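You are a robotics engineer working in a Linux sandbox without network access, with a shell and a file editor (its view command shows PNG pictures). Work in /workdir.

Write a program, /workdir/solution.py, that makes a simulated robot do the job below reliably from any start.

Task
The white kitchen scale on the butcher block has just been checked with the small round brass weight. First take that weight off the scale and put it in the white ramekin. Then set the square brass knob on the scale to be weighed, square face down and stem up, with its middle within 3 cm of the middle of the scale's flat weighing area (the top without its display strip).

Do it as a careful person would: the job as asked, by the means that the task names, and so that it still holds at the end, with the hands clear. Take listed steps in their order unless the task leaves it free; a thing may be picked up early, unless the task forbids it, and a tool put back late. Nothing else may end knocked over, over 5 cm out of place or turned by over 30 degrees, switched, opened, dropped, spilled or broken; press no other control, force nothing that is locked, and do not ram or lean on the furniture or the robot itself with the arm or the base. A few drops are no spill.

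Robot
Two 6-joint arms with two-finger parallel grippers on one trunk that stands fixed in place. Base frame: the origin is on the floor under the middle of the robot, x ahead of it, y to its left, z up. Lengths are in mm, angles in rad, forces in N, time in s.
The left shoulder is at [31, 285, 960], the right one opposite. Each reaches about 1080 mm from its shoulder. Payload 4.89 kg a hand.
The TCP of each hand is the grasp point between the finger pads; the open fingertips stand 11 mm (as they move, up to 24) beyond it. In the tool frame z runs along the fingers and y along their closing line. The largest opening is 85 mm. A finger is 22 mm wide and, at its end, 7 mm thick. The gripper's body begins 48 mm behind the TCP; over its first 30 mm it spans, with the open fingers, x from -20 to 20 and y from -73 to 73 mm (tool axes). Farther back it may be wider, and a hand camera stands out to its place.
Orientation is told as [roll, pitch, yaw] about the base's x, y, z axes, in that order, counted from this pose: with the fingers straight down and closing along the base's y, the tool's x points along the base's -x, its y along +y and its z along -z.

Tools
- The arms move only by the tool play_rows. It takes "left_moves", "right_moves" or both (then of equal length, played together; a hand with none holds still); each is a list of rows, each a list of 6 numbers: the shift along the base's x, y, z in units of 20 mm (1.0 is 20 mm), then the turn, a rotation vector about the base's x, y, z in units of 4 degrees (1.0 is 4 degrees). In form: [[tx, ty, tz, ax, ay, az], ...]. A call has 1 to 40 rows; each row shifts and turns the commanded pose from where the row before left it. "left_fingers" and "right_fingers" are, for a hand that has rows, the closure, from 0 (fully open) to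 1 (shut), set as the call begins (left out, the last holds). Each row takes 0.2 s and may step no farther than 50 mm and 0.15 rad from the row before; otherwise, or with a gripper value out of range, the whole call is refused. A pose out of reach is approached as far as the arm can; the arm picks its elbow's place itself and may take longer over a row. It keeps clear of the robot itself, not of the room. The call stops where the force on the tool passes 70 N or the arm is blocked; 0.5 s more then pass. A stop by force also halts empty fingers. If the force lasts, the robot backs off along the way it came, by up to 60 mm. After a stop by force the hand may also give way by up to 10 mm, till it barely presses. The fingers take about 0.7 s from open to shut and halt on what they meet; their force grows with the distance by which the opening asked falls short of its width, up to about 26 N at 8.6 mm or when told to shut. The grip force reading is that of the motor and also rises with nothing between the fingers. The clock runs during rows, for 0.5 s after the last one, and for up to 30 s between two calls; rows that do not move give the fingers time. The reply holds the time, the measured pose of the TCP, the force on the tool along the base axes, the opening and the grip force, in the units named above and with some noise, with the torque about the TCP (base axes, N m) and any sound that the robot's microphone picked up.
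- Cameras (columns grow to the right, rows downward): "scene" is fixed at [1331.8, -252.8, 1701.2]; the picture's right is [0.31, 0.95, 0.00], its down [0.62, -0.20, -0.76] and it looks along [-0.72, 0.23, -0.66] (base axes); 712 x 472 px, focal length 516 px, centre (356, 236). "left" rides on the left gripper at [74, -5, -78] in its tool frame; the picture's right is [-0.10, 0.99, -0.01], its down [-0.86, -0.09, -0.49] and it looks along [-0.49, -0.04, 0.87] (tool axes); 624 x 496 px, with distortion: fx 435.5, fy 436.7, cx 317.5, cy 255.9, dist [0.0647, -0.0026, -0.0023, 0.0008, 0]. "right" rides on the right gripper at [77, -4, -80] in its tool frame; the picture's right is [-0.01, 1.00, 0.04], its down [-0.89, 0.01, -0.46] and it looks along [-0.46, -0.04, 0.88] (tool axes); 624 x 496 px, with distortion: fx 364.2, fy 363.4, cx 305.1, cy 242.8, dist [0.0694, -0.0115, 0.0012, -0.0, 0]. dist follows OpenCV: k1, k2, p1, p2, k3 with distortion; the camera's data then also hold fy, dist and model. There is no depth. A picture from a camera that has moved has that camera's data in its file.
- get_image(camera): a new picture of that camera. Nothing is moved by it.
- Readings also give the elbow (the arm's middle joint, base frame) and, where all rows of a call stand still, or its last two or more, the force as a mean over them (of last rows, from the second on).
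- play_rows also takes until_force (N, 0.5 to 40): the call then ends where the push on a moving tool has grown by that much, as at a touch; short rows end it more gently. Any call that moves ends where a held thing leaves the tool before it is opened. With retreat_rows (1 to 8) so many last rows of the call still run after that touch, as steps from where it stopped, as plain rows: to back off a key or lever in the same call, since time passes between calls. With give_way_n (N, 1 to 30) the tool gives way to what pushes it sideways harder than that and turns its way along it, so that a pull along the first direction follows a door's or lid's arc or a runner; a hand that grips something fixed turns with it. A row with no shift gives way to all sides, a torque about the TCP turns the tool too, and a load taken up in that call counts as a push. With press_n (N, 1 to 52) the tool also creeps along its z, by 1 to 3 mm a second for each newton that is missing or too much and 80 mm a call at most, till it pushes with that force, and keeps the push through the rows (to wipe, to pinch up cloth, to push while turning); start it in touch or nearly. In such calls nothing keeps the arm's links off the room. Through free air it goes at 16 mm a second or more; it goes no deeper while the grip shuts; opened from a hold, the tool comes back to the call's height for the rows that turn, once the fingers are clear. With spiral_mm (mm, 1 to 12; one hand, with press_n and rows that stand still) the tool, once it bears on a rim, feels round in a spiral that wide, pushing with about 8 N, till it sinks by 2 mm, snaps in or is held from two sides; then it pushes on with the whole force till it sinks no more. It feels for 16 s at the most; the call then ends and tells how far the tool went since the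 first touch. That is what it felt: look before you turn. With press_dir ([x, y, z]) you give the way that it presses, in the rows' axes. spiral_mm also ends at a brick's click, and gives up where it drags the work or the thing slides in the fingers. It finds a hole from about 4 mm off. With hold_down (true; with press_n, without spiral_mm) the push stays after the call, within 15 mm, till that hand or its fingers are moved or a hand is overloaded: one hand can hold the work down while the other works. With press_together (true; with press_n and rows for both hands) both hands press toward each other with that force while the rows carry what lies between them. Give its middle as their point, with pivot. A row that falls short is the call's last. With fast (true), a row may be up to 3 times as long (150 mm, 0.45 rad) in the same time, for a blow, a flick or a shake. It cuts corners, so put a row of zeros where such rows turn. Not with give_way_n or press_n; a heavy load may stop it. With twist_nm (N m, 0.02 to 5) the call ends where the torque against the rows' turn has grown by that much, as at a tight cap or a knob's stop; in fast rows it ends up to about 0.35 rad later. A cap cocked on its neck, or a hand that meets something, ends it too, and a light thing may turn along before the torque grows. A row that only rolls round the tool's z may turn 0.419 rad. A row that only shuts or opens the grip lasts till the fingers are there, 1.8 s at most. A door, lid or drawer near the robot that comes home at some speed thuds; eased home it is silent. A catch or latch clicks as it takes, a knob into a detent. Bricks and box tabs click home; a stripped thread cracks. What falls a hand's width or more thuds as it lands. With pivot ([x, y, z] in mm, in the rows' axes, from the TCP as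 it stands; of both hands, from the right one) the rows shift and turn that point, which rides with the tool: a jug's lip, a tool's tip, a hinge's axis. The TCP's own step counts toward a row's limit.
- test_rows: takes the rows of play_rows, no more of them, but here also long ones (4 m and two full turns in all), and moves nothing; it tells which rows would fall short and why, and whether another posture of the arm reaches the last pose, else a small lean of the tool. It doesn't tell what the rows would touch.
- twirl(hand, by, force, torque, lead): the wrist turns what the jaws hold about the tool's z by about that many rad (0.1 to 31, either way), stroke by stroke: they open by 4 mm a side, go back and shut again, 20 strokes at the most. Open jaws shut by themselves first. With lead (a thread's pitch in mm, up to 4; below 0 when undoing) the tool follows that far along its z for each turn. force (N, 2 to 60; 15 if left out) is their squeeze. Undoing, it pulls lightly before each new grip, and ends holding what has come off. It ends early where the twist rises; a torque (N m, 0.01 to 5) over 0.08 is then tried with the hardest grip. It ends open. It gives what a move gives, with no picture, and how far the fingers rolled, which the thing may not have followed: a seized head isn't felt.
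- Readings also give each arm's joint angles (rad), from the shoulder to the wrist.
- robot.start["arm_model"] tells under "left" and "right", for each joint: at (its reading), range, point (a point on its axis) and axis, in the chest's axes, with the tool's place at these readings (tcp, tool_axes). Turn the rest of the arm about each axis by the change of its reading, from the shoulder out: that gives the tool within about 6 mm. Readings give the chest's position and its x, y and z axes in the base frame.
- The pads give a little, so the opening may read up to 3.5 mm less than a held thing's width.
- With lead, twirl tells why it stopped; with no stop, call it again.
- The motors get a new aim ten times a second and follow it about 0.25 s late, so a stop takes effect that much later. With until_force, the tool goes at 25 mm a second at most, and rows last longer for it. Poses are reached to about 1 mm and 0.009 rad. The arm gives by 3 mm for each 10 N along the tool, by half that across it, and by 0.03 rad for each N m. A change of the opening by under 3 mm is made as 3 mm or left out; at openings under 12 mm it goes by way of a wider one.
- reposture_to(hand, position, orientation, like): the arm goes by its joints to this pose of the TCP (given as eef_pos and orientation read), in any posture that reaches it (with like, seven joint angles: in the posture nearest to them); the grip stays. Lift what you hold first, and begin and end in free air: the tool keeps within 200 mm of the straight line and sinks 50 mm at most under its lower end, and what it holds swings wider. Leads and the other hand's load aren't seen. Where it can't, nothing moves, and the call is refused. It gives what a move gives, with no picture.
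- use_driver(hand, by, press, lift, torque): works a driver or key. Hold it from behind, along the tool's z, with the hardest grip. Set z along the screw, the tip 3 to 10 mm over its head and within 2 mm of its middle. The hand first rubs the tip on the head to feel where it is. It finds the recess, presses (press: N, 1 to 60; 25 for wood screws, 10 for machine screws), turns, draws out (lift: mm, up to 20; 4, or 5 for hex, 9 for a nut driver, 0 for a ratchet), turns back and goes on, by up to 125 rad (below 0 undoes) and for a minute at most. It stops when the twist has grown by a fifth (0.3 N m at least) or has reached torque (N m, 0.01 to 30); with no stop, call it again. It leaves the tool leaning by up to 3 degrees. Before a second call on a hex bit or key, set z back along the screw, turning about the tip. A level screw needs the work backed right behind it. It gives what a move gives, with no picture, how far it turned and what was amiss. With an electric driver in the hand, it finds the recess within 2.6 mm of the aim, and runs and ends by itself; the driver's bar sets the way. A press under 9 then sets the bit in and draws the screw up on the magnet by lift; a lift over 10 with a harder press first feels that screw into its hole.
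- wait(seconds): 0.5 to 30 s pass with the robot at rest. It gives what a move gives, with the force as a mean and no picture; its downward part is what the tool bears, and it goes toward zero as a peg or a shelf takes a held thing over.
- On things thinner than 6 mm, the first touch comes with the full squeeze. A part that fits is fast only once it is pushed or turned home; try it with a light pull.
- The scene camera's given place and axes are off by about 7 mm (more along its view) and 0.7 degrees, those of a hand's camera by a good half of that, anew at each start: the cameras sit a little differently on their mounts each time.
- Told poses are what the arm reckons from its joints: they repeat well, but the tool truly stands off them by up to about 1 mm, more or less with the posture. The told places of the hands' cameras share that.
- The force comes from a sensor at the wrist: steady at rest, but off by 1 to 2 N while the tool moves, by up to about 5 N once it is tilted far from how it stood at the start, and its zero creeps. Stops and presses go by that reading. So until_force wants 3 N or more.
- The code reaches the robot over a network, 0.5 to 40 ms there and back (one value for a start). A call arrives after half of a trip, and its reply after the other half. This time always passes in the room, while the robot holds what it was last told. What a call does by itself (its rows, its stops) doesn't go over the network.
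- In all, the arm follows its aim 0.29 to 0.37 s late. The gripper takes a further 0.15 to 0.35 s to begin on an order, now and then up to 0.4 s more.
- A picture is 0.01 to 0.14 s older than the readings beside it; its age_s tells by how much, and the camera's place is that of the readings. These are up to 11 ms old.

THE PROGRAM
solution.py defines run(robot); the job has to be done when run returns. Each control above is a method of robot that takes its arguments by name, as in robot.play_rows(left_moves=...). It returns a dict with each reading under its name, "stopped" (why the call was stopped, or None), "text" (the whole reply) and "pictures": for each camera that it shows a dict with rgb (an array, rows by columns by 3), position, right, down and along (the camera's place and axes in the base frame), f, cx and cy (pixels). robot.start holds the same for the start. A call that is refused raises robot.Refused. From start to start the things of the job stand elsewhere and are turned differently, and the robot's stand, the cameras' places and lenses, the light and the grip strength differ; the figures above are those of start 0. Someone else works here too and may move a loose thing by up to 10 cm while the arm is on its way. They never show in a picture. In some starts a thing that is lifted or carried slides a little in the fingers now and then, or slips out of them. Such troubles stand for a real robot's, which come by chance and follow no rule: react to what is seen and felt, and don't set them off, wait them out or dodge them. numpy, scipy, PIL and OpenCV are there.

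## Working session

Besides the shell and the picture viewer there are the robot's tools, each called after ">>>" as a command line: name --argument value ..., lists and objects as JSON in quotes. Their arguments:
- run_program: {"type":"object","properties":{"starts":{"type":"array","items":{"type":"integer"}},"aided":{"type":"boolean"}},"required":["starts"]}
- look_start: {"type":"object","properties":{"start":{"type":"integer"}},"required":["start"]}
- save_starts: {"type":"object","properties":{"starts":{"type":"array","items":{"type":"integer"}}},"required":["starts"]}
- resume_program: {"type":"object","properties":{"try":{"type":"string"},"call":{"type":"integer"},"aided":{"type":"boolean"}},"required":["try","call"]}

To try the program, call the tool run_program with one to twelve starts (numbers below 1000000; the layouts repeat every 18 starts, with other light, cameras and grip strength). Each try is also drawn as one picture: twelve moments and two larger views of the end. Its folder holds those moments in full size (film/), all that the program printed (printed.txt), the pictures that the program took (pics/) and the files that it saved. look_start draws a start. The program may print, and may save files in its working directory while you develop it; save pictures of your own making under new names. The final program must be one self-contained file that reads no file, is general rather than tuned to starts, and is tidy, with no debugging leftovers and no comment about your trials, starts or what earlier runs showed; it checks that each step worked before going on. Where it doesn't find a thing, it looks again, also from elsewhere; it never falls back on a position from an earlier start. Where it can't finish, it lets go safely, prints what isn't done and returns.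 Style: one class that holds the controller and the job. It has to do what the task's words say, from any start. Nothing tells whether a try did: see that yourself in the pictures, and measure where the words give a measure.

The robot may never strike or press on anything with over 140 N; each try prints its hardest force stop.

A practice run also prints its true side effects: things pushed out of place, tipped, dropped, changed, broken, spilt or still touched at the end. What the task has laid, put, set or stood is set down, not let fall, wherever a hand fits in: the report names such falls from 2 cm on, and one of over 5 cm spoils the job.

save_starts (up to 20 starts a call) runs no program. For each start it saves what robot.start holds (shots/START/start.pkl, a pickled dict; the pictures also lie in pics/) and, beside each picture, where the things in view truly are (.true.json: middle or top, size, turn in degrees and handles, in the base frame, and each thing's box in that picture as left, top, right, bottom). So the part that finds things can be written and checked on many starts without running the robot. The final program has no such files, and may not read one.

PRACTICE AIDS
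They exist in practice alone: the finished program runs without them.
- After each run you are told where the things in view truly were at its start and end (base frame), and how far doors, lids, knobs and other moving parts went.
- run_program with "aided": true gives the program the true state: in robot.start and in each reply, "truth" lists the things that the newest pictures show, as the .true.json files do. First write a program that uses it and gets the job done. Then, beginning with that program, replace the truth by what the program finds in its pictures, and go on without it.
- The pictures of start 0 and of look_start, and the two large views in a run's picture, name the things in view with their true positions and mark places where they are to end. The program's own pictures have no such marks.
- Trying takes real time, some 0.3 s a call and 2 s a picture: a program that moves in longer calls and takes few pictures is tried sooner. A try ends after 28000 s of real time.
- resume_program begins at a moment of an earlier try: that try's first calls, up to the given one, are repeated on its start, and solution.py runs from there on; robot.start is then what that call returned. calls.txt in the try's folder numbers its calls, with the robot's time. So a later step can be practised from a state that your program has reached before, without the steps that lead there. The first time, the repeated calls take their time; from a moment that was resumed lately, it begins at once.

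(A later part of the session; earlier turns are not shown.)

View /workdir/pics/m0.png

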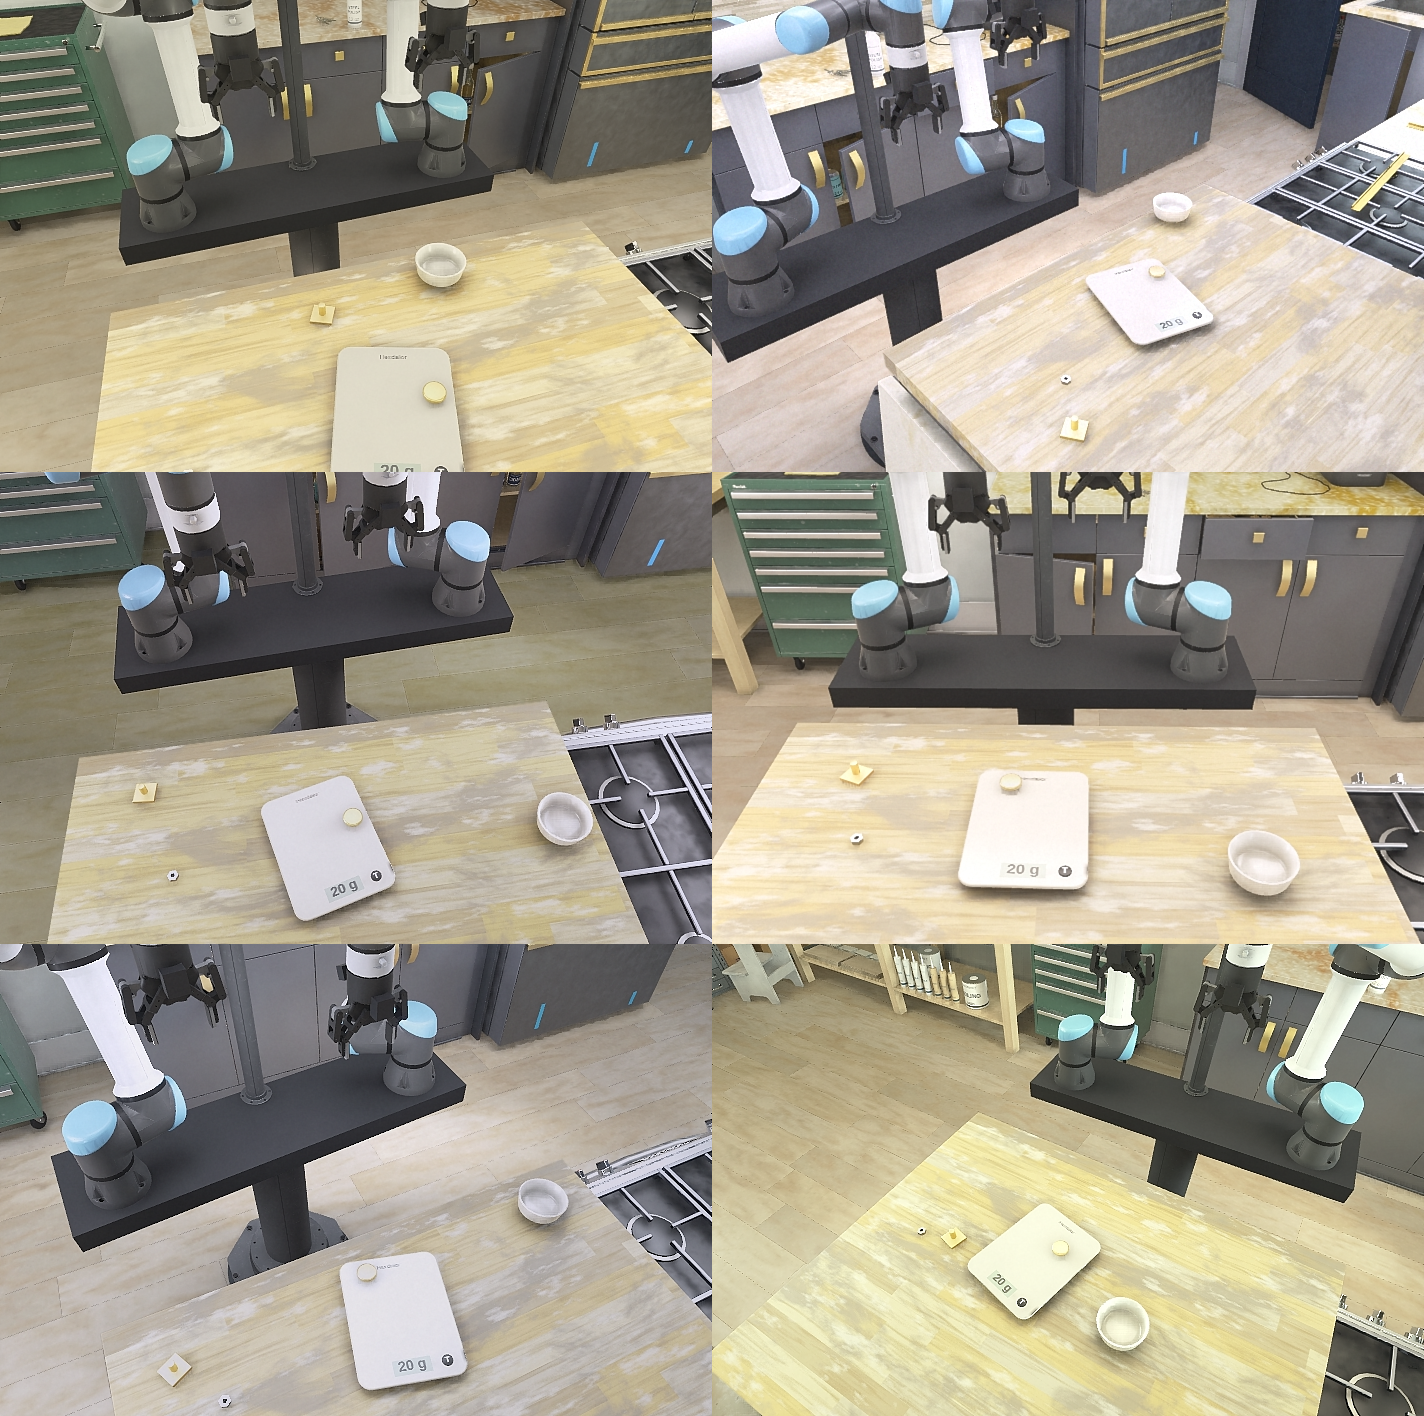

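View /workdir/pics/m1.png

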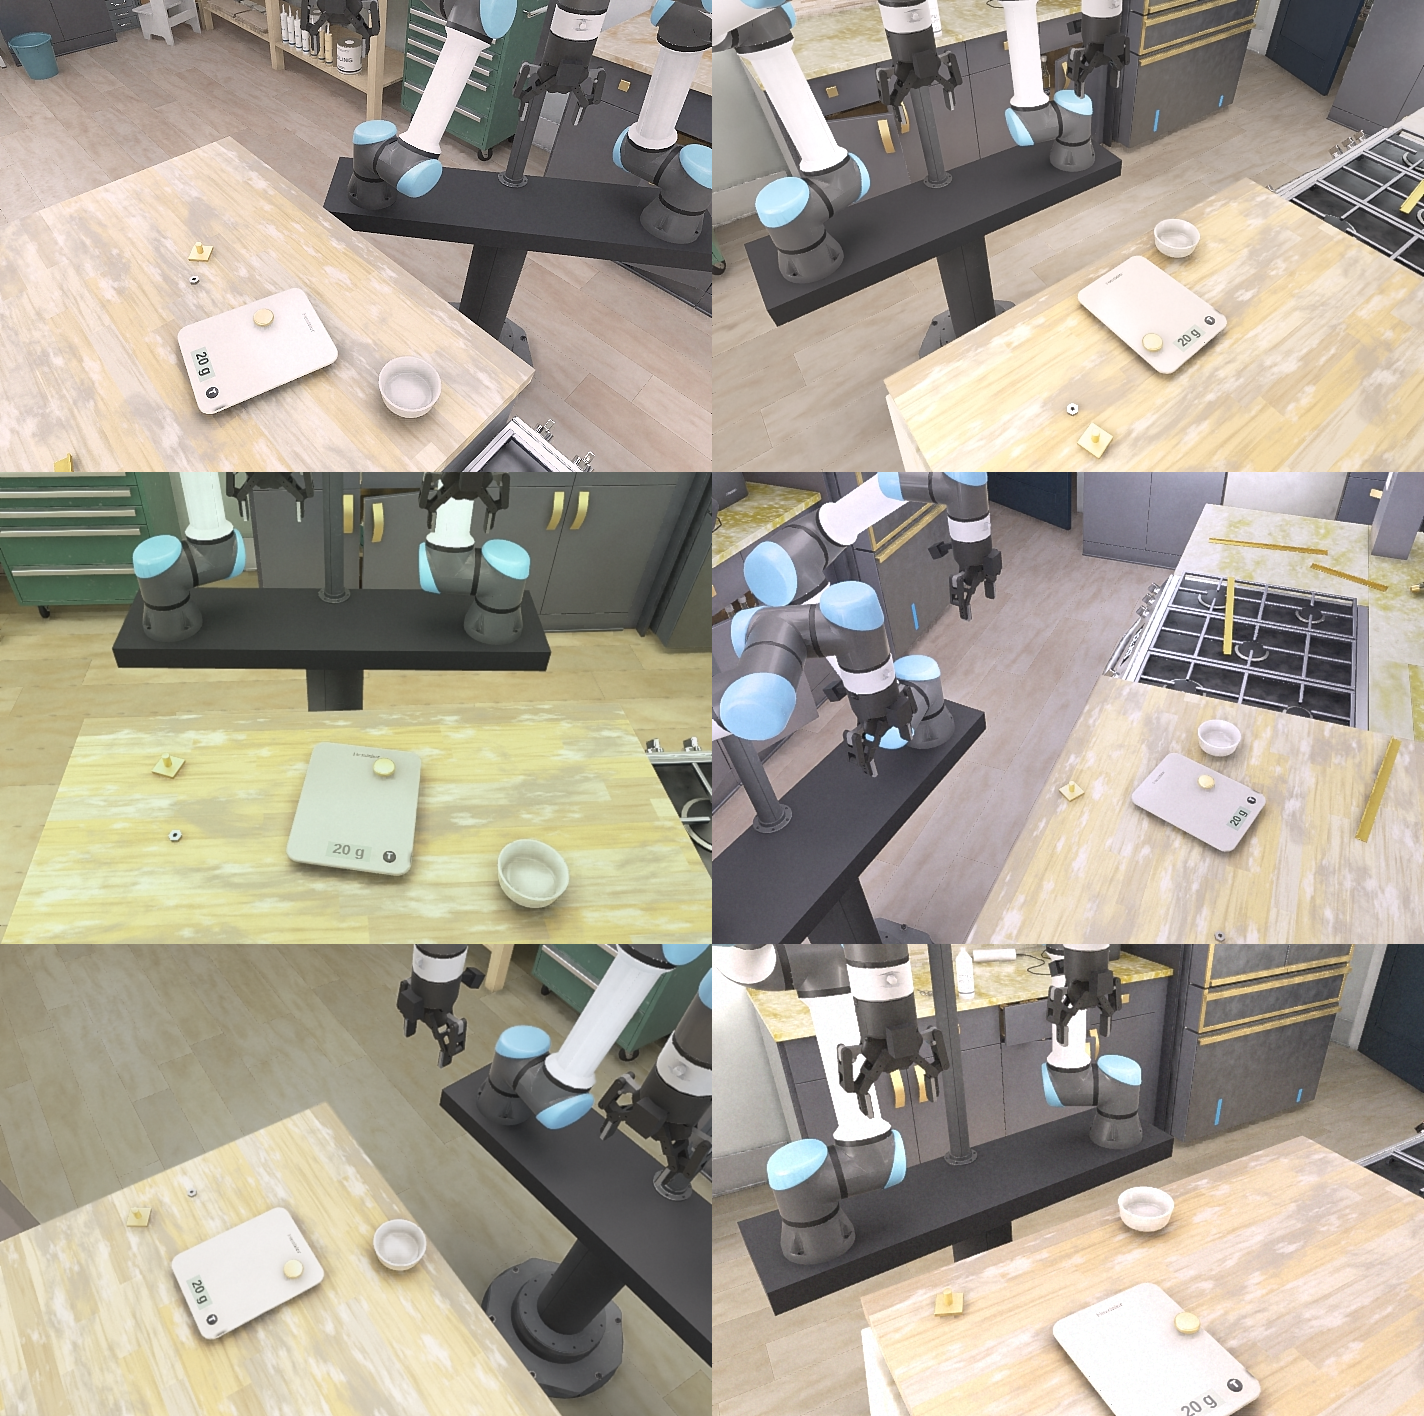

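View /workdir/pics/m2.png

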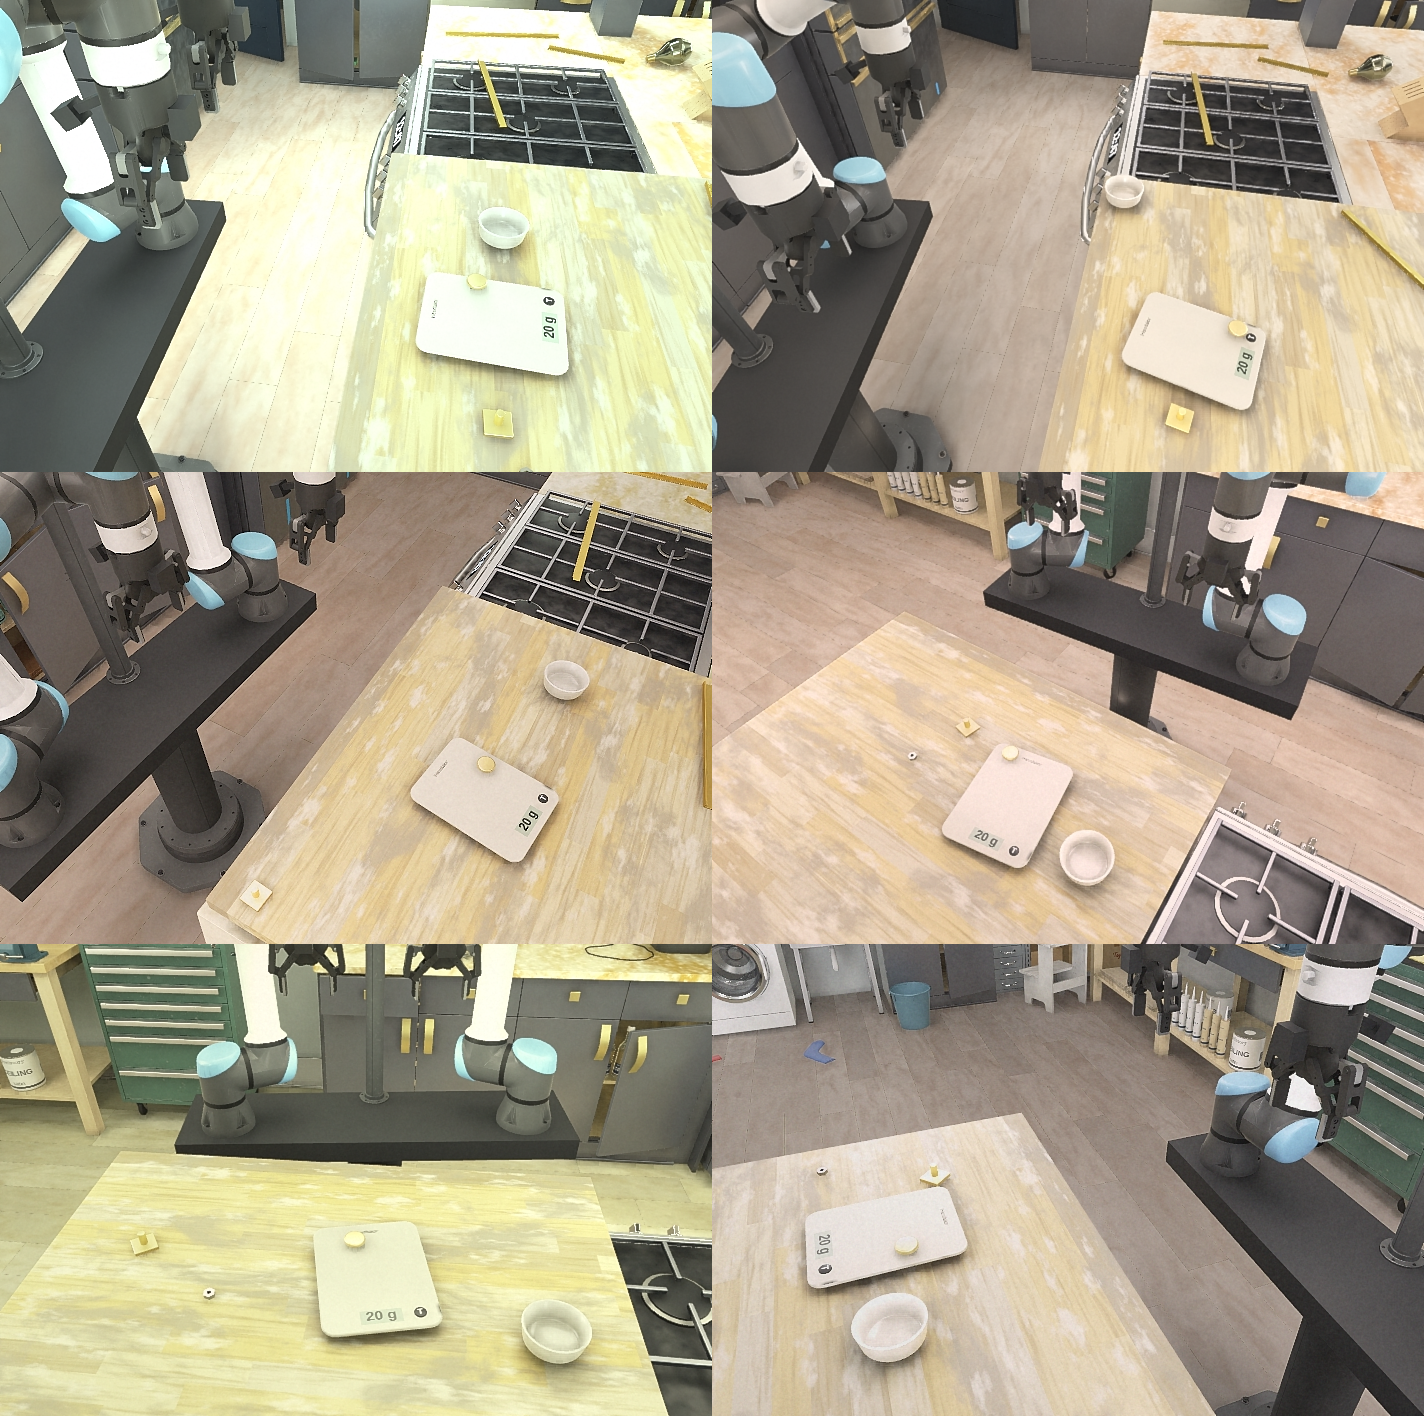

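```bash
cd /workdir; cat > zoom.py <<'E'
import json, numpy as np, cv2
rows=[]
for name in ('square brass knob','small brass weight'):
    t=[]
    for s in range(18):
        im=cv2.imread(f'shots/{s}/pics/000_scene.png')
        th=[x for x in json.load(open(f'shots/{s}/pics/000_scene.true.json'))['things'] if x['name']==name][0]
        b=th['box'];c=((b[0]+b[2])/2,(b[1]+b[3])/2)
        t.append(cv2.resize(cv2.getRectSubPix(im,(50,50),c),(150,150),interpolation=cv2.INTER_CUBIC))
    rows+= [np.hstack(t[:9]),np.hstack(t[9:])]
cv2.imwrite('pics/z.png',np.vstack(rows))
t=[cv2.resize(cv2.imread(f'shots/{s}/pics/000_{h}.png'),(234,186),interpolation=cv2.INTER_AREA) for s in range(18) for h in ('right','left')]
cv2.imwrite('pics/h.png',np.vstack([np.hstack(t[i:i+6]) for i in range(0,36,6)]))
E
python zoom.py
```

```text
(no output)
```

View /workdir/pics/z.png

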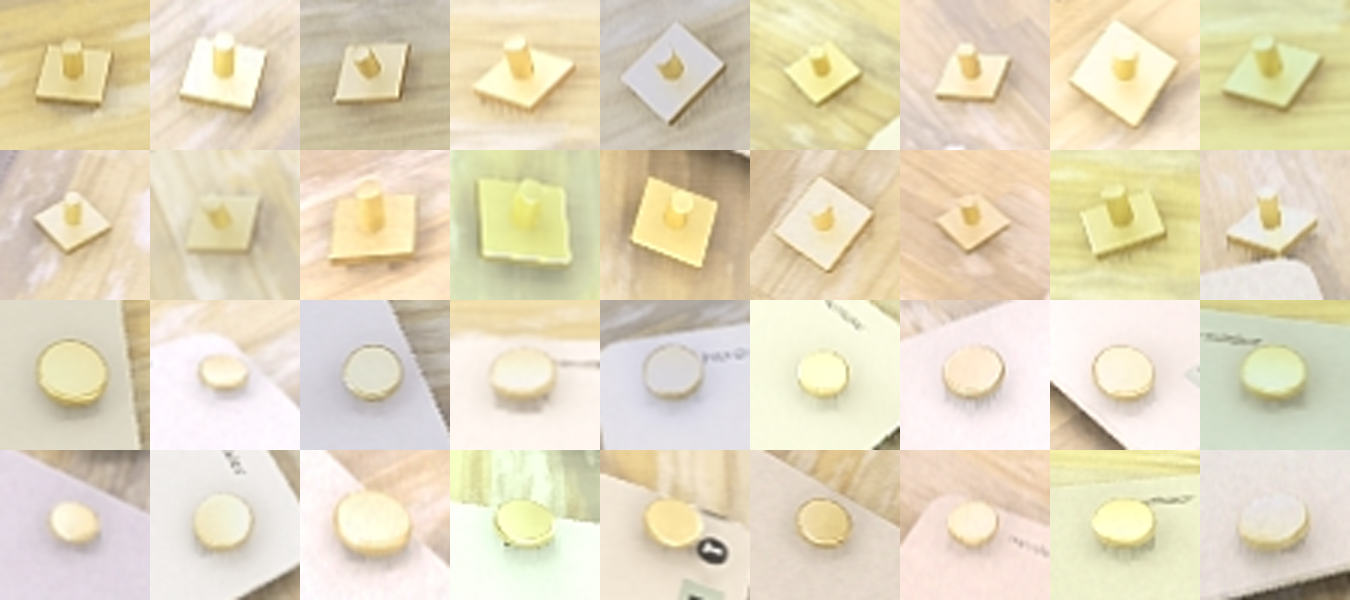

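View /workdir/pics/h.png

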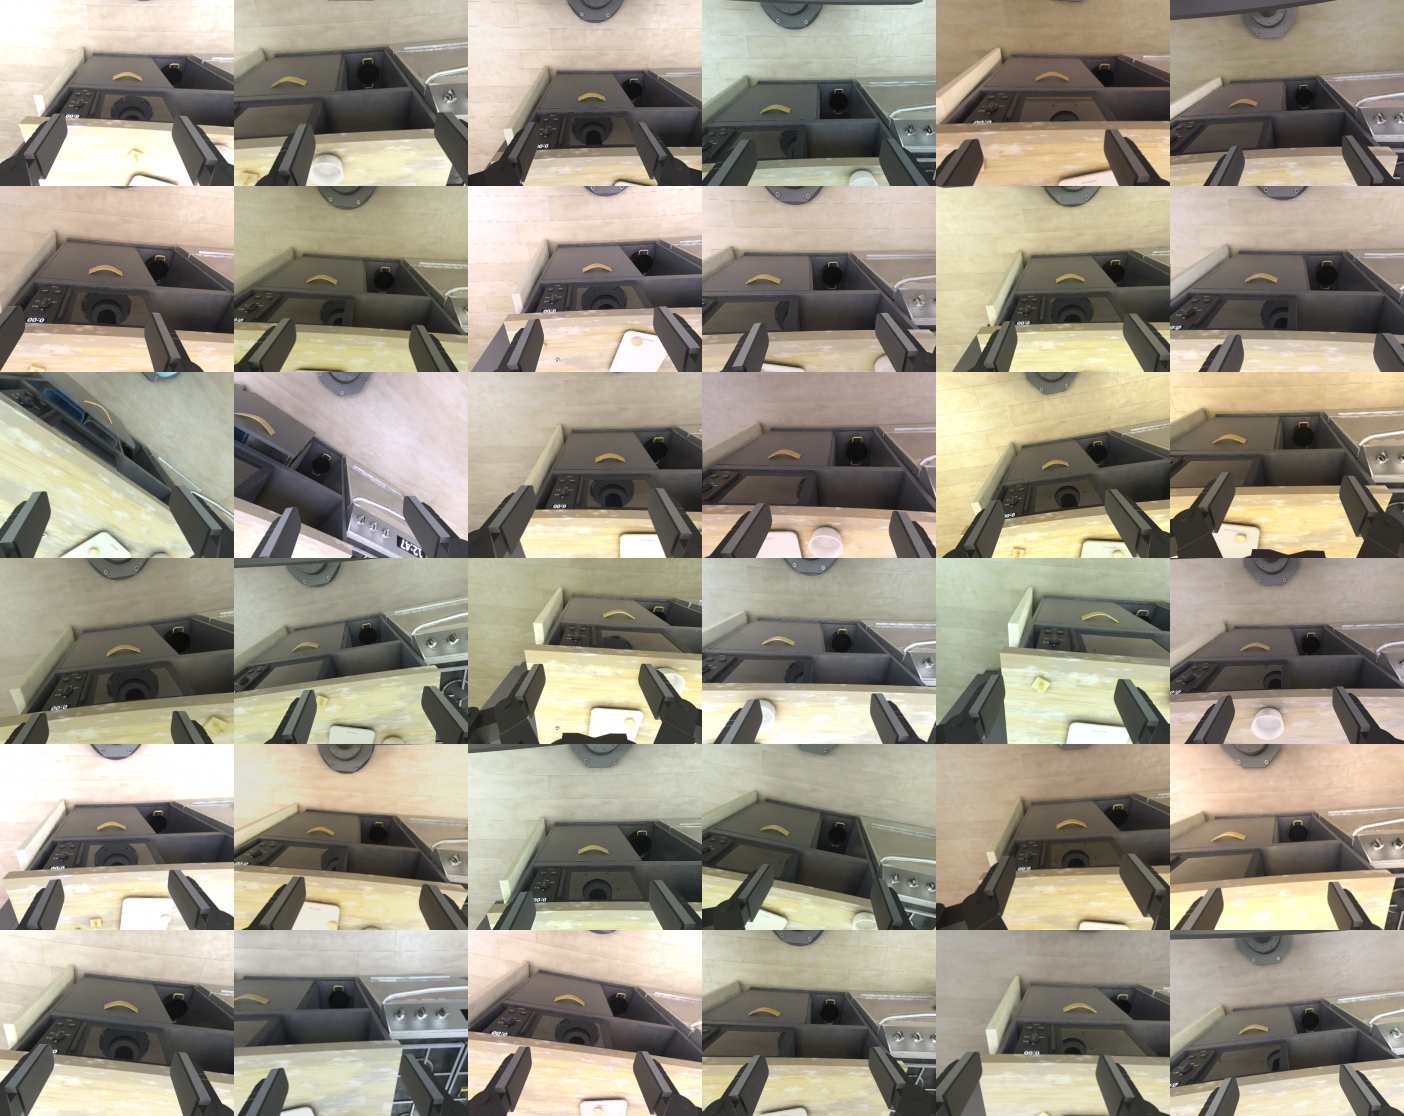

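```bash
cd /workdir; cat > kin.py <<'E'
import numpy as np
from scipy.spatial.transform import Rotation as Rot
R0=np.diag([-1.,1,-1])
def rot(v): return Rot.from_rotvec(v).as_matrix()
def att(yaw,tilt): return rot([0,0,yaw])@rot([0,tilt,0])@R0
class Arm:
    def __init__(s,start,hand):
        m=start['arm_model'][hand]; k=[0,1,3,4,5,6]
        C=np.array(start['chest axes']); c=np.array(start['chest position'])
        s.at=np.array(m['at'])[k]; s.rng=np.array(m['range'])[k]
        s.pt=np.array(m['point'])[k]@C+c; s.ax=np.array(m['axis'])[k]@C
        s.tcp=np.array(m['tcp'])@C+c; s.R=(np.array(m['tool_axes'])@C).T
    def fk(s,q):
        R=np.eye(3);t=np.zeros(3);A=[];P=[]
        for a,p,d in zip(s.ax,s.pt,q-s.at):
            A.append(R@a);P.append(R@p+t)
            r=rot(a*d); t=t+R@(p-r@p); R=R@r
        tcp=R@s.tcp+t; A=np.array(A)
        return tcp,R@s.R,np.vstack([np.cross(A,tcp-np.array(P)).T/400,A.T])
    def ik(s,p,R,q):
        q=q.copy()
        for i in range(60):
            t,r,J=s.fk(q)
            e=np.r_[(p-t)/400,Rot.from_matrix(R@r.T).as_rotvec()]
            if np.abs(e).max()<1e-3: return q
            d=np.linalg.solve(J.T@J+1e-4*np.eye(6),J.T@e); q+=d*min(1,.4/np.abs(d).max())
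            q=np.clip(q,s.rng[:,0],s.rng[:,1])
        return None
if __name__=='__main__':
    import pickle,json
    for st in range(18):
        d=pickle.load(open(f'shots/{st}/start.pkl','rb'))
        T={x['name']:x for x in json.load(open(f'shots/{st}/pics/000_scene.true.json'))['things']}
        out=[]
        for n in ('small brass weight','ramekin','square brass knob','kitchen scale pan'):
            p=np.array(T[n].get('centre',T[n].get('top')))
            if 'foot_top_z' in T[n]: p[2]=T[n]['foot_top_z'][0]
            p[2]+=12
            o=[]
            for h,sg in (('left',1),('right',-1)):
                a=Arm(d,h); b=a.pt[0]; az=np.arctan2(p[1]-b[1],p[0]-b[0])
                res=None
                for tl in range(0,60,2):
                    R=att(az+sg*np.radians(170),np.radians(tl))
                    q0=np.array([-sg*az-.15,.8,.8,1.6,1.57,2.8])
                    q=a.ik(p-R[:,2]*20,R,q0)
                    if q is not None and q[2]>.2: res=tl;break
                o.append(res)
            out.append((n.split()[-1],o))
        print(st,out)
E
python kin.py
cat > solution.py <<'E'
import numpy as np, pickle
from scipy.spatial.transform import Rotation as Rot
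R0=np.diag([-1.,1,-1])
def rot(v): return Rot.from_rotvec(v).as_matrix()
def att(yaw,tilt): return rot([0,0,yaw])@rot([0,tilt,0])@R0
def run(robot):
    st=robot.start; last=st; log=[]
    tr=st['truth']; print(tr)
    if isinstance(tr,dict): tr=tr['things']
    T={x['name']:x for x in tr}
    cur={h:[np.array(st[h+'_eef_pos']),0.,0.] for h in ('left','right')}
    home={h:list(cur[h]) for h in cur}
    def move(h,p,yaw,tilt,**kw):
        nonlocal last
        p0,y0,t0=cur[h]; p0=np.array(last[h+'_eef_pos'])
        n=int(max(np.linalg.norm(p-p0)/40,np.hypot(yaw-y0,tilt-t0)/.13))+1
        rows=[];Rp=Rot.from_euler('xyz',last[h+'_orientation']).as_matrix()@R0
        for i in range(1,n+1):
            R=att(y0+(yaw-y0)*i/n,t0+(tilt-t0)*i/n)
            rows.append(list((p-p0)/n/20)+list(np.degrees(Rot.from_matrix(R@Rp.T).as_rotvec())/4));Rp=R
        rows.append([0]*6)
        if len(log)<3: print(robot.test_rows(**{h+'_moves':rows}))
        last=robot.play_rows(**{h+'_moves':rows},**kw)
        cur[h]=[p,yaw,tilt]
        print(h,np.round(p),'err',np.round(np.array(last[h+'_eef_pos'])-p,1),last['stopped'],last[h+'_joint angles'],last[h+'_contact_force'],last[h+'_opening'],last['clock'],list(last['pictures']))
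    def snap(c,tag):
        r=robot.get_image(camera=c); r['tag']=tag; log.append(r)
    for h,sg,names in (('left',1,('small brass weight','ramekin')),('right',-1,('square brass knob','kitchen scale pan'))):
        b=np.array([60,420*sg]); p=cur[h][0]
        az=np.arctan2(p[1]-b[1],p[0]-b[0])
        first=True
        for n in names:
            p=np.array(T[n].get('centre',T[n].get('top')))
            az=np.arctan2(p[1]-b[1],p[0]-b[0]); yaw=az+sg*np.radians(170); tl=np.radians(35)
            z=att(yaw,tl)[:,2]
            if first: move(h,np.r_[b+600*np.array([np.cos(az),np.sin(az)]),1250],yaw,0); first=False
            for d in (200,120,60):
                move(h,p-z*d,yaw,tl); snap(h,(n,d))
            snap('scene',(n,0))
            if n=='small brass weight':
                for c in (.3,.6,.86,1.,0):
                    move(h,p-z*120,yaw,tl,**{h+'_fingers':c}); robot.wait(seconds=1); snap(h,(n,'fingers',c))
            move(h,p-z*200,yaw,tl)
        move(h,np.array([450,sg*420,1250.]),sg*np.radians(170),0)
    print(last['text'])
    pickle.dump(log,open('log.pkl','wb'))
E
```

```text
0 [('weight', [34, 28]), ('ramekin', [0, 0]), ('knob', [8, 0]), ('pan', [38, 22])]
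1 [('weight', [0, 24]), ('ramekin', [0, 32]), ('knob', [None, 26]), ('pan', [8, 22])]
2 [('weight', [8, 2]), ('ramekin', [0, None]), ('knob', [36, 0]), ('pan', [16, 0])]
3 [('weight', [2, 0]), ('ramekin', [8, None]), ('knob', [24, 0]), ('pan', [8, 14])]
4 [('weight', [0, 0]), ('ramekin', [0, 20]), ('knob', [42, 0]), ('pan', [2, 0])]
5 [('weight', [20, 14]), ('ramekin', [22, 50]), ('knob', [None, 12]), ('pan', [26, 14])]
6 [('weight', [None, 0]), ('ramekin', [46, 0]), ('knob', [None, 0]), ('pan', [None, 0])]
7 [('weight', [16, 12]), ('ramekin', [0, 10]), ('knob', [52, 12]), ('pan', [0, 4])]
8 [('weight', [0, 12]), ('ramekin', [14, None]), ('knob', [24, 0]), ('pan', [2, 14])]
9 [('weight', [0, 58]), ('ramekin', [0, None]), ('knob', [0, 0]), ('pan', [0, 44])]
10 [('weight', [28, 0]), ('ramekin', [0, 0]), ('knob', [None, 16]), ('pan', [44, 0])]
11 [('weight', [28, 4]), ('ramekin', [0, 0]), ('knob', [26, 0]), ('pan', [36, 0])]
12 [('weight', [0, 4]), ('ramekin', [0, 28]), ('knob', [20, 0]), ('pan', [0, 0])]
13 [('weight', [30, 28]), ('ramekin', [0, 38]), ('knob', [28, 0]), ('pan', [16, 8])]
14 [('weight', [14, 24]), ('ramekin', [10, None]), ('knob', [32, 0]), ('pan', [20, 18])]
15 [('weight', [2, 14]), ('ramekin', [10, None]), ('knob', [8, 0]), ('pan', [10, 30])]
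16 [('weight', [12, 2]), ('ramekin', [26, None]), ('knob', [None, 0]), ('pan', [18, 12])]
17 [('weight', [20, 10]), ('ramekin', [12, 30]), ('knob', [30, 0]), ('pan', [28, 8])]
```

>>> run_program --starts '[0]' --aided true

```text
start 0: the program ran to its end; ended at 57 s after 55 calls; force stops 0; side effects: none; picture: runs/002_start0/film.png
truly, at the start (base frame, mm): small brass weight middle [958.0, -25.0, 1053.0], turned -17.0 degrees; ramekin middle [723.0, 90.0, 1050.0], turned 75.0 degrees; square brass knob middle [752.0, -136.0, 1044.0], turned -25.0 degrees; kitchen scale pan top [947.0, -81.0, 1048.0], turned 71.0 degrees
truly, at the end (base frame, mm): small brass weight middle [914.0, -70.0, 1053.0], turned -17.0 degrees; ramekin middle [723.0, 90.0, 1050.0], turned 75.0 degrees; square brass knob middle [752.0, -136.0, 1044.0], turned -25.0 degrees; kitchen scale pan top [947.0, -81.0, 1048.0], turned 71.0 degrees
truly, parts that move: kitchen scale tare button slides from 0 (shut) to 2 (open) mm: -0 at the start, -0 to -0 on the way, -0 at the end; microwave door turns from 0 (shut) to 88 (open) degrees: 0 at the start, 0 to 0 on the way, 0 at the end; microwave time dial turns from 0 (shut) to 240 (open) degrees: -0 at the start, -0 to -0 on the way, -0 at the end; microwave stop button slides from 0 (shut) to 2 (open) mm: -0 at the start, -0 to -0 on the way, -0 at the end
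3, 2.726] [2.0, 0.0, 0.0] 85.2 30.0 []
left [ 695.  110. 1099.] err [ 0.5 -0.4  0.5] None [0.171, 0.239, 0.0, 1.662, 2.454, 1.306, 2.744] [1.4, 0.0, -0.1] 85.2 31.3 []
left [ 631.  158. 1214.] err [-0.5 -0.3  0.5] None [0.096, -0.007, 0.0, 1.641, 2.175, 1.271, 2.688] [1.3, 0.2, -0.9] 85.2 33.0 []
left [ 450.  420. 1250.] err [ 0.5 -0.4 -0.2] None [-0.347, -0.251, 0.0, 1.51, 1.258, 1.573, 2.616] [0.9, -1.0, 0.0] 85.2 35.8 []
right [ 615. -192. 1250.] err [-0.6  0.3  0.8] None [0.164, 0.265, 0.0, 0.986, 1.253, 1.569, 2.744] [0.0, 0.2, 0.6] 85.2 40.7 []
right [ 655. -197. 1208.] err [-0.   0.4 -0.6] None [0.031, 0.014, 0.0, 1.635, 2.192, 1.278, 2.691] [-2.3, -1.8, 0.3] 85.2 42.6 []
right [ 694. -173. 1142.] err [-0.2  0.2  0.1] None [0.075, 0.147, 0.0, 1.662, 2.361, 1.3, 2.73] [-2.0, -1.6, 0.5] 85.2 43.9 []
right [ 723. -154. 1093.] err [ 0.1 -0.8  0.3] None [0.103, 0.258, 0.0, 1.656, 2.475, 1.314, 2.754] [-1.9, -1.6, 0.6] 85.2 45.3 []
right [ 655. -197. 1208.] err [-0.3  0.2 -0. ] None [0.028, 0.01, 0.0, 1.641, 2.197, 1.269, 2.693] [-1.8, -1.3, 0.2] 85.2 47.0 []
right [ 849. -140. 1212.] err [ 0.   0.3 -0.5] None [0.112, 0.529, 0.0, 0.967, 2.058, 1.333, 2.777] [-1.9, -1.7, 0.3] 85.2 49.1 []
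right [ 888. -116. 1146.] err [ 0.  -0.2  0.4] None [0.134, 0.651, 0.0, 0.937, 2.161, 1.339, 2.803] [-2.0, -1.5, 0.1] 85.2 50.5 []
right [ 917.  -99. 1097.] err [ 0.3 -0.1  0.1] None [0.154, 0.761, 0.0, 0.88, 2.217, 1.354, 2.826] [-2.1, -1.7, 0.6] 85.2 51.8 []
right [ 849. -140. 1212.] err [ 0.1 -0.1  0.6] None [0.11, 0.525, 0.0, 0.972, 2.066, 1.332, 2.789] [-1.9, -1.4, 0.1] 85.2 53.5 []
right [ 450. -420. 1250.] err [-1.1  0.8 -0.6] None [-0.349, -0.257, 0.0, 1.515, 1.26, 1.573, 2.609] [0.0, 0.2, 0.5] 85.2 57.0 []
clock: 57.0
left_eef_pos: [450.4, 419.6, 1250.0]
left_orientation: [-0.002, -0.002, 2.964]
left_contact_force: [1.1, -0.3, 0.1]
left_torque: [0.03, 0.17, 0.0]
left_opening: 85.2
left_grip_force: 0.1
left_joint angles: [-0.347, -0.251, 0.0, 1.51, 1.258, 1.573, 2.616]
left_elbow: [-37.0, 377.0, 1372.1]
right_eef_pos: [448.9, -419.2, 1249.4]
right_orientation: [0.001, 0.0, -2.958]
right_contact_force: [0.0, 0.2, 0.5]
right_torque: [-0.01, 0.03, 0.01]
right_opening: 85.2
right_grip_force: 0.0
right_joint angles: [-0.349, -0.257, 0.0, 1.515, 1.26, 1.573, 2.609]
right_elbow: [-38.9, -377.0, 1371.1]
right joints allow a turn about the tool's z of: [0.349, -5.585]
chest position: [0.1, -0.1, 959.8]
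chest axes: [[1.0, -0.0001, 0.0], [0.0001, 1.0, 0.0], [0.0, 0.0, 1.0]]
```

```bash
cd /workdir; ls runs/002_start0 runs/002_start0/pics runs/002_start0/film; head -c 5000 runs/002_start0/printed.txt; cat > mont.py <<'E'
import sys,glob,cv2,numpy as np
def mont(files,out,w=468,cols=3):
    t=[]
    for f in files:
        im=cv2.imread(f); im=cv2.resize(im,(w,int(w*496/624)),interpolation=cv2.INTER_AREA)
        cv2.putText(im,f.split('/')[1][-10:]+' '+f.split('/')[-1],(4,14),0,.45,(0,0,255),1); t.append(im)
    while len(t)%cols: t.append(t[0]*0)
    cv2.imwrite(out,np.vstack([np.hstack(t[i:i+cols]) for i in range(0,len(t),cols)]))
if __name__=='__main__':
    mont(sys.argv[3:],'pics/m.png',int(sys.argv[1]),int(sys.argv[2]))
E
python mont.py 390 4 runs/002_start0/pics/*[lr][ei]*t.png
```

```text
runs/002_start0:
calls.txt
film
film.png
log.pkl
pics
printed.txt
solution.py

runs/002_start0/film:
00_0s.png
01_7s.png
02_10s.png
03_16s.png
04_22s.png
05_29s.png
06_41s.png
07_45s.png
08_50s.png
09_52s.png
10_57s.png
11_57s.png

runs/002_start0/pics:
000_left.json
000_left.png
000_right.json
000_right.png
000_scene.json
000_scene.png
006_left.json
006_left.png
009_left.json
009_left.png
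012_left.json
012_left.png
013_scene.json
013_scene.png
016_left.json
016_left.png
020_left.json
020_left.png
023_left.json
023_left.png
027_left.json
027_left.png
030_left.json
030_left.png
034_left.json
034_left.png
036_left.json
036_left.png
038_left.json
038_left.png
039_scene.json
039_scene.png
045_right.json
045_right.png
047_right.json
047_right.png
049_right.json
049_right.png
050_scene.json
050_scene.png
053_right.json
053_right.png
056_right.json
056_right.png
058_right.json
058_right.png
059_scene.json
059_scene.png
[{'name': 'small brass weight', 'centre': [958.0, -25.0, 1053.0], 'size': [34.0, 34.0, 11.0], 'yaw': -17.0, 'tilt': 0, 'foot_top_z': [1048.0, 1059.0]}, {'name': 'ramekin', 'centre': [723.0, 90.0, 1050.0], 'size': [90.0, 86.0, 41.0], 'yaw': 75.0, 'tilt': 0, 'foot_top_z': [1030.0, 1071.0]}, {'name': 'square brass knob', 'centre': [752.0, -136.0, 1044.0], 'size': [38.0, 38.0, 29.0], 'yaw': -25.0, 'tilt': 0, 'foot_top_z': [1030.0, 1059.0], 'handles': [[752.0, -136.0, 1034.0]]}, {'name': 'kitchen scale pan', 'top': [947.0, -81.0, 1048.0], 'size': [146.0, 140.0], 'yaw': 71.0}]
{'stopped': None, 'text': 'every row is in reach', 'every row is in reach': '', 'truth': [{'name': 'small brass weight', 'centre': [958.0, -25.0, 1053.0], 'size': [34.0, 34.0, 11.0], 'yaw': -17.0, 'tilt': 0, 'foot_top_z': [1048.0, 1059.0]}, {'name': 'ramekin', 'centre': [723.0, 90.0, 1050.0], 'size': [90.0, 86.0, 41.0], 'yaw': 75.0, 'tilt': 0, 'foot_top_z': [1030.0, 1071.0]}, {'name': 'square brass knob', 'centre': [752.0, -136.0, 1044.0], 'size': [38.0, 38.0, 29.0], 'yaw': -25.0, 'tilt': 0, 'foot_top_z': [1030.0, 1059.0], 'handles': [[752.0, -136.0, 1034.0]]}, {'name': 'kitchen scale pan', 'top': [947.0, -81.0, 1048.0], 'size': [146.0, 140.0], 'yaw': 71.0}], 'pictures': {}}
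left [ 598.  154. 1250.] err [ 0.5 -0.9  0.4] None [0.236, 0.269, 0.0, 0.986, 1.255, 1.569, 2.742] [-0.4, 0.3, 0.3] 85.2 5.0 []
{'stopped': None, 'text': 'every row is in reach', 'every row is in reach': '', 'truth': [{'name': 'small brass weight', 'centre': [958.0, -25.0, 1053.0], 'size': [34.0, 34.0, 11.0], 'yaw': -17.0, 'tilt': 0, 'foot_top_z': [1048.0, 1059.0]}, {'name': 'ramekin', 'centre': [723.0, 90.0, 1050.0], 'size': [90.0, 86.0, 41.0], 'yaw': 75.0, 'tilt': 0, 'foot_top_z': [1030.0, 1071.0]}, {'name': 'square brass knob', 'centre': [752.0, -136.0, 1044.0], 'size': [38.0, 38.0, 29.0], 'yaw': -25.0, 'tilt': 0, 'foot_top_z': [1030.0, 1059.0], 'handles': [[752.0, -136.0, 1034.0]]}, {'name': 'kitchen scale pan', 'top': [947.0, -81.0, 1048.0], 'size': [146.0, 140.0], 'yaw': 71.0}], 'pictures': {}}
left [ 866.   43. 1217.] err [-0.3  0.5 -1.1] None [0.222, 0.696, 0.0, 0.686, 1.95, 1.337, 2.796] [1.4, 0.9, -0.1] 85.2 7.5 []
{'stopped': None, 'text': 'every row is in reach', 'every row is in reach': '', 'truth': [{'name': 'small brass weight', 'centre': [958.0, -25.0, 1053.0], 'size': [34.0, 34.0, 11.0], 'yaw': -17.0, 'tilt': 0, 'foot_top_z': [1048.0, 1059.0]}, {'name': 'ramekin', 'centre': [723.0, 90.0, 1050.0], 'size': [90.0, 86.0, 41.0], 'yaw': 75.0, 'tilt': 0, 'foot_top_z': [1030.0, 1071.0]}, {'name': 'square brass knob', 'centre': [752.0, -136.0, 1044.0], 'size': [38.0, 38.0, 29.0], 'yaw': -25.0, 'tilt': 0, 'foot_top_z': [1030.0, 1059.0], 'handles': [[752.0, -136.0, 1034.0]]}, {'name': 'kitchen scale pan', 'top': [947.0, -81.0, 1048.0], 'size': [146.0, 140.0], 'yaw': 71.0}, {'name': 'kitchen scale', 'centre': [964.0, -86.0, 1039.0], 'size': [170.0, 220.0, 18.0], 'yaw': 71.0, 'tilt': 0, 'foot_top_z': [1030.0, 1048.0]}, {'name': 'kitchen scale tare button', 'centre':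 [1063.0, -62.0, 1049.0], 'handles': [[1063.0, -62.0, 1050.0]], 'moves': 'slides', 'axis': [0.0, 0.0, -1.0], 'now': -0.0, 'shut_open': [0.0, 2.0]}, {'name': 'microwave door', 'centre': [683.0, -139.0, 863.0], 'handles': [[659.0, -287.0, 862.0]], 'moves': 'turns', 'axis': [0.0, 0.0, -1.0], 'pivot': [683.0, 35.0, 737.0], 'now': 0.0, 'shut_open': [0.0, 88.0]}], 'pictures': {}}
left [ 903.   16. 1151.] err [ 0. -0.  1.] None [0.248, 0.833, 0.0, 0.611, 2.019, 1.356, 2.826] [2.0, 0.7, -0.6] 85.2 8.8 []
{'stopped': None, 'text': 'every row is in reach', 'every row is in reach': '', 'truth': [{'name': 'small brass weight', 'centre': [958.0, -25.0, 1053.0], 'size': [34.0, 34.0, 11.0], 'yaw': -17.0, 'tilt': 0, 'foot_top_z': [1048.0, 1059.0]}, {'name': 'ramekin', 'centre': [723.0, 90.0, 1050.0], 'size': [90.0, 86.0, 41.0], 'yaw': 75.0, 'tilt': 0, 'foot_top_z': [1030.0, 1071.0]}, {'name': 'square brass knob', 'centre': [752.0, -136.0, 1044.0], 'size': [38.0, 38.0, 29.0], 'yaw': -25.0, 'tilt': 0, 'foot_top_z': [1030.0, 1059.0], 'handles': [[752.0, -136.0, 1034.0]]}, {'name': 'kitchen scale pan', 'top': [947.0, -81.0, 1048.0], 'size': [146.0, 140.0], 'yaw': 71.0}, {'name': 'kitchen scale', 'centre': [964.0, -86.0, 1039.0], 'size': [170.0, 220.0, 18.0], 'yaw': 71.0, 'tilt': 0, 'foot_top_z': [1030.0, 1048.0]}, {'name': 'kitchen scale tare button', 'centre': [1063.0, -62.0, 1049.0], 'handles': [[1063.0, -62.0, 1050.0]], 'moves': 'slides', 'axis': [0.0, 0.0, -1.0], 'now': -0.0, 'shut_open': [0.0, 2.0]}, {'name': 'microwave door', 'centre': [683.0, -139.0, 863.0], 'handles': [[659.0, -287.0, 862.0]], 'moves': 'turns', 'axis': [0.0, 0.0, -1.0], 'pivot': [683.0, 35.0, 737.0], 'now': 0.0, 'shut_open': [0.0, 88.0]}], 'pictures': {}}
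left [ 930.   -5. 1102.] err [-0.1 -0.2 -0.9] None [0.262, 0.958, 0.0, 0.511, 2.046, 1.358, 2.831] [1.5, 0.0, 0.0] 85.2 10.2 []
left [ 903.   16. 1151.] err [0.1 0.3 0.3] None [0.248, 0.834, 0.0, 0.
```

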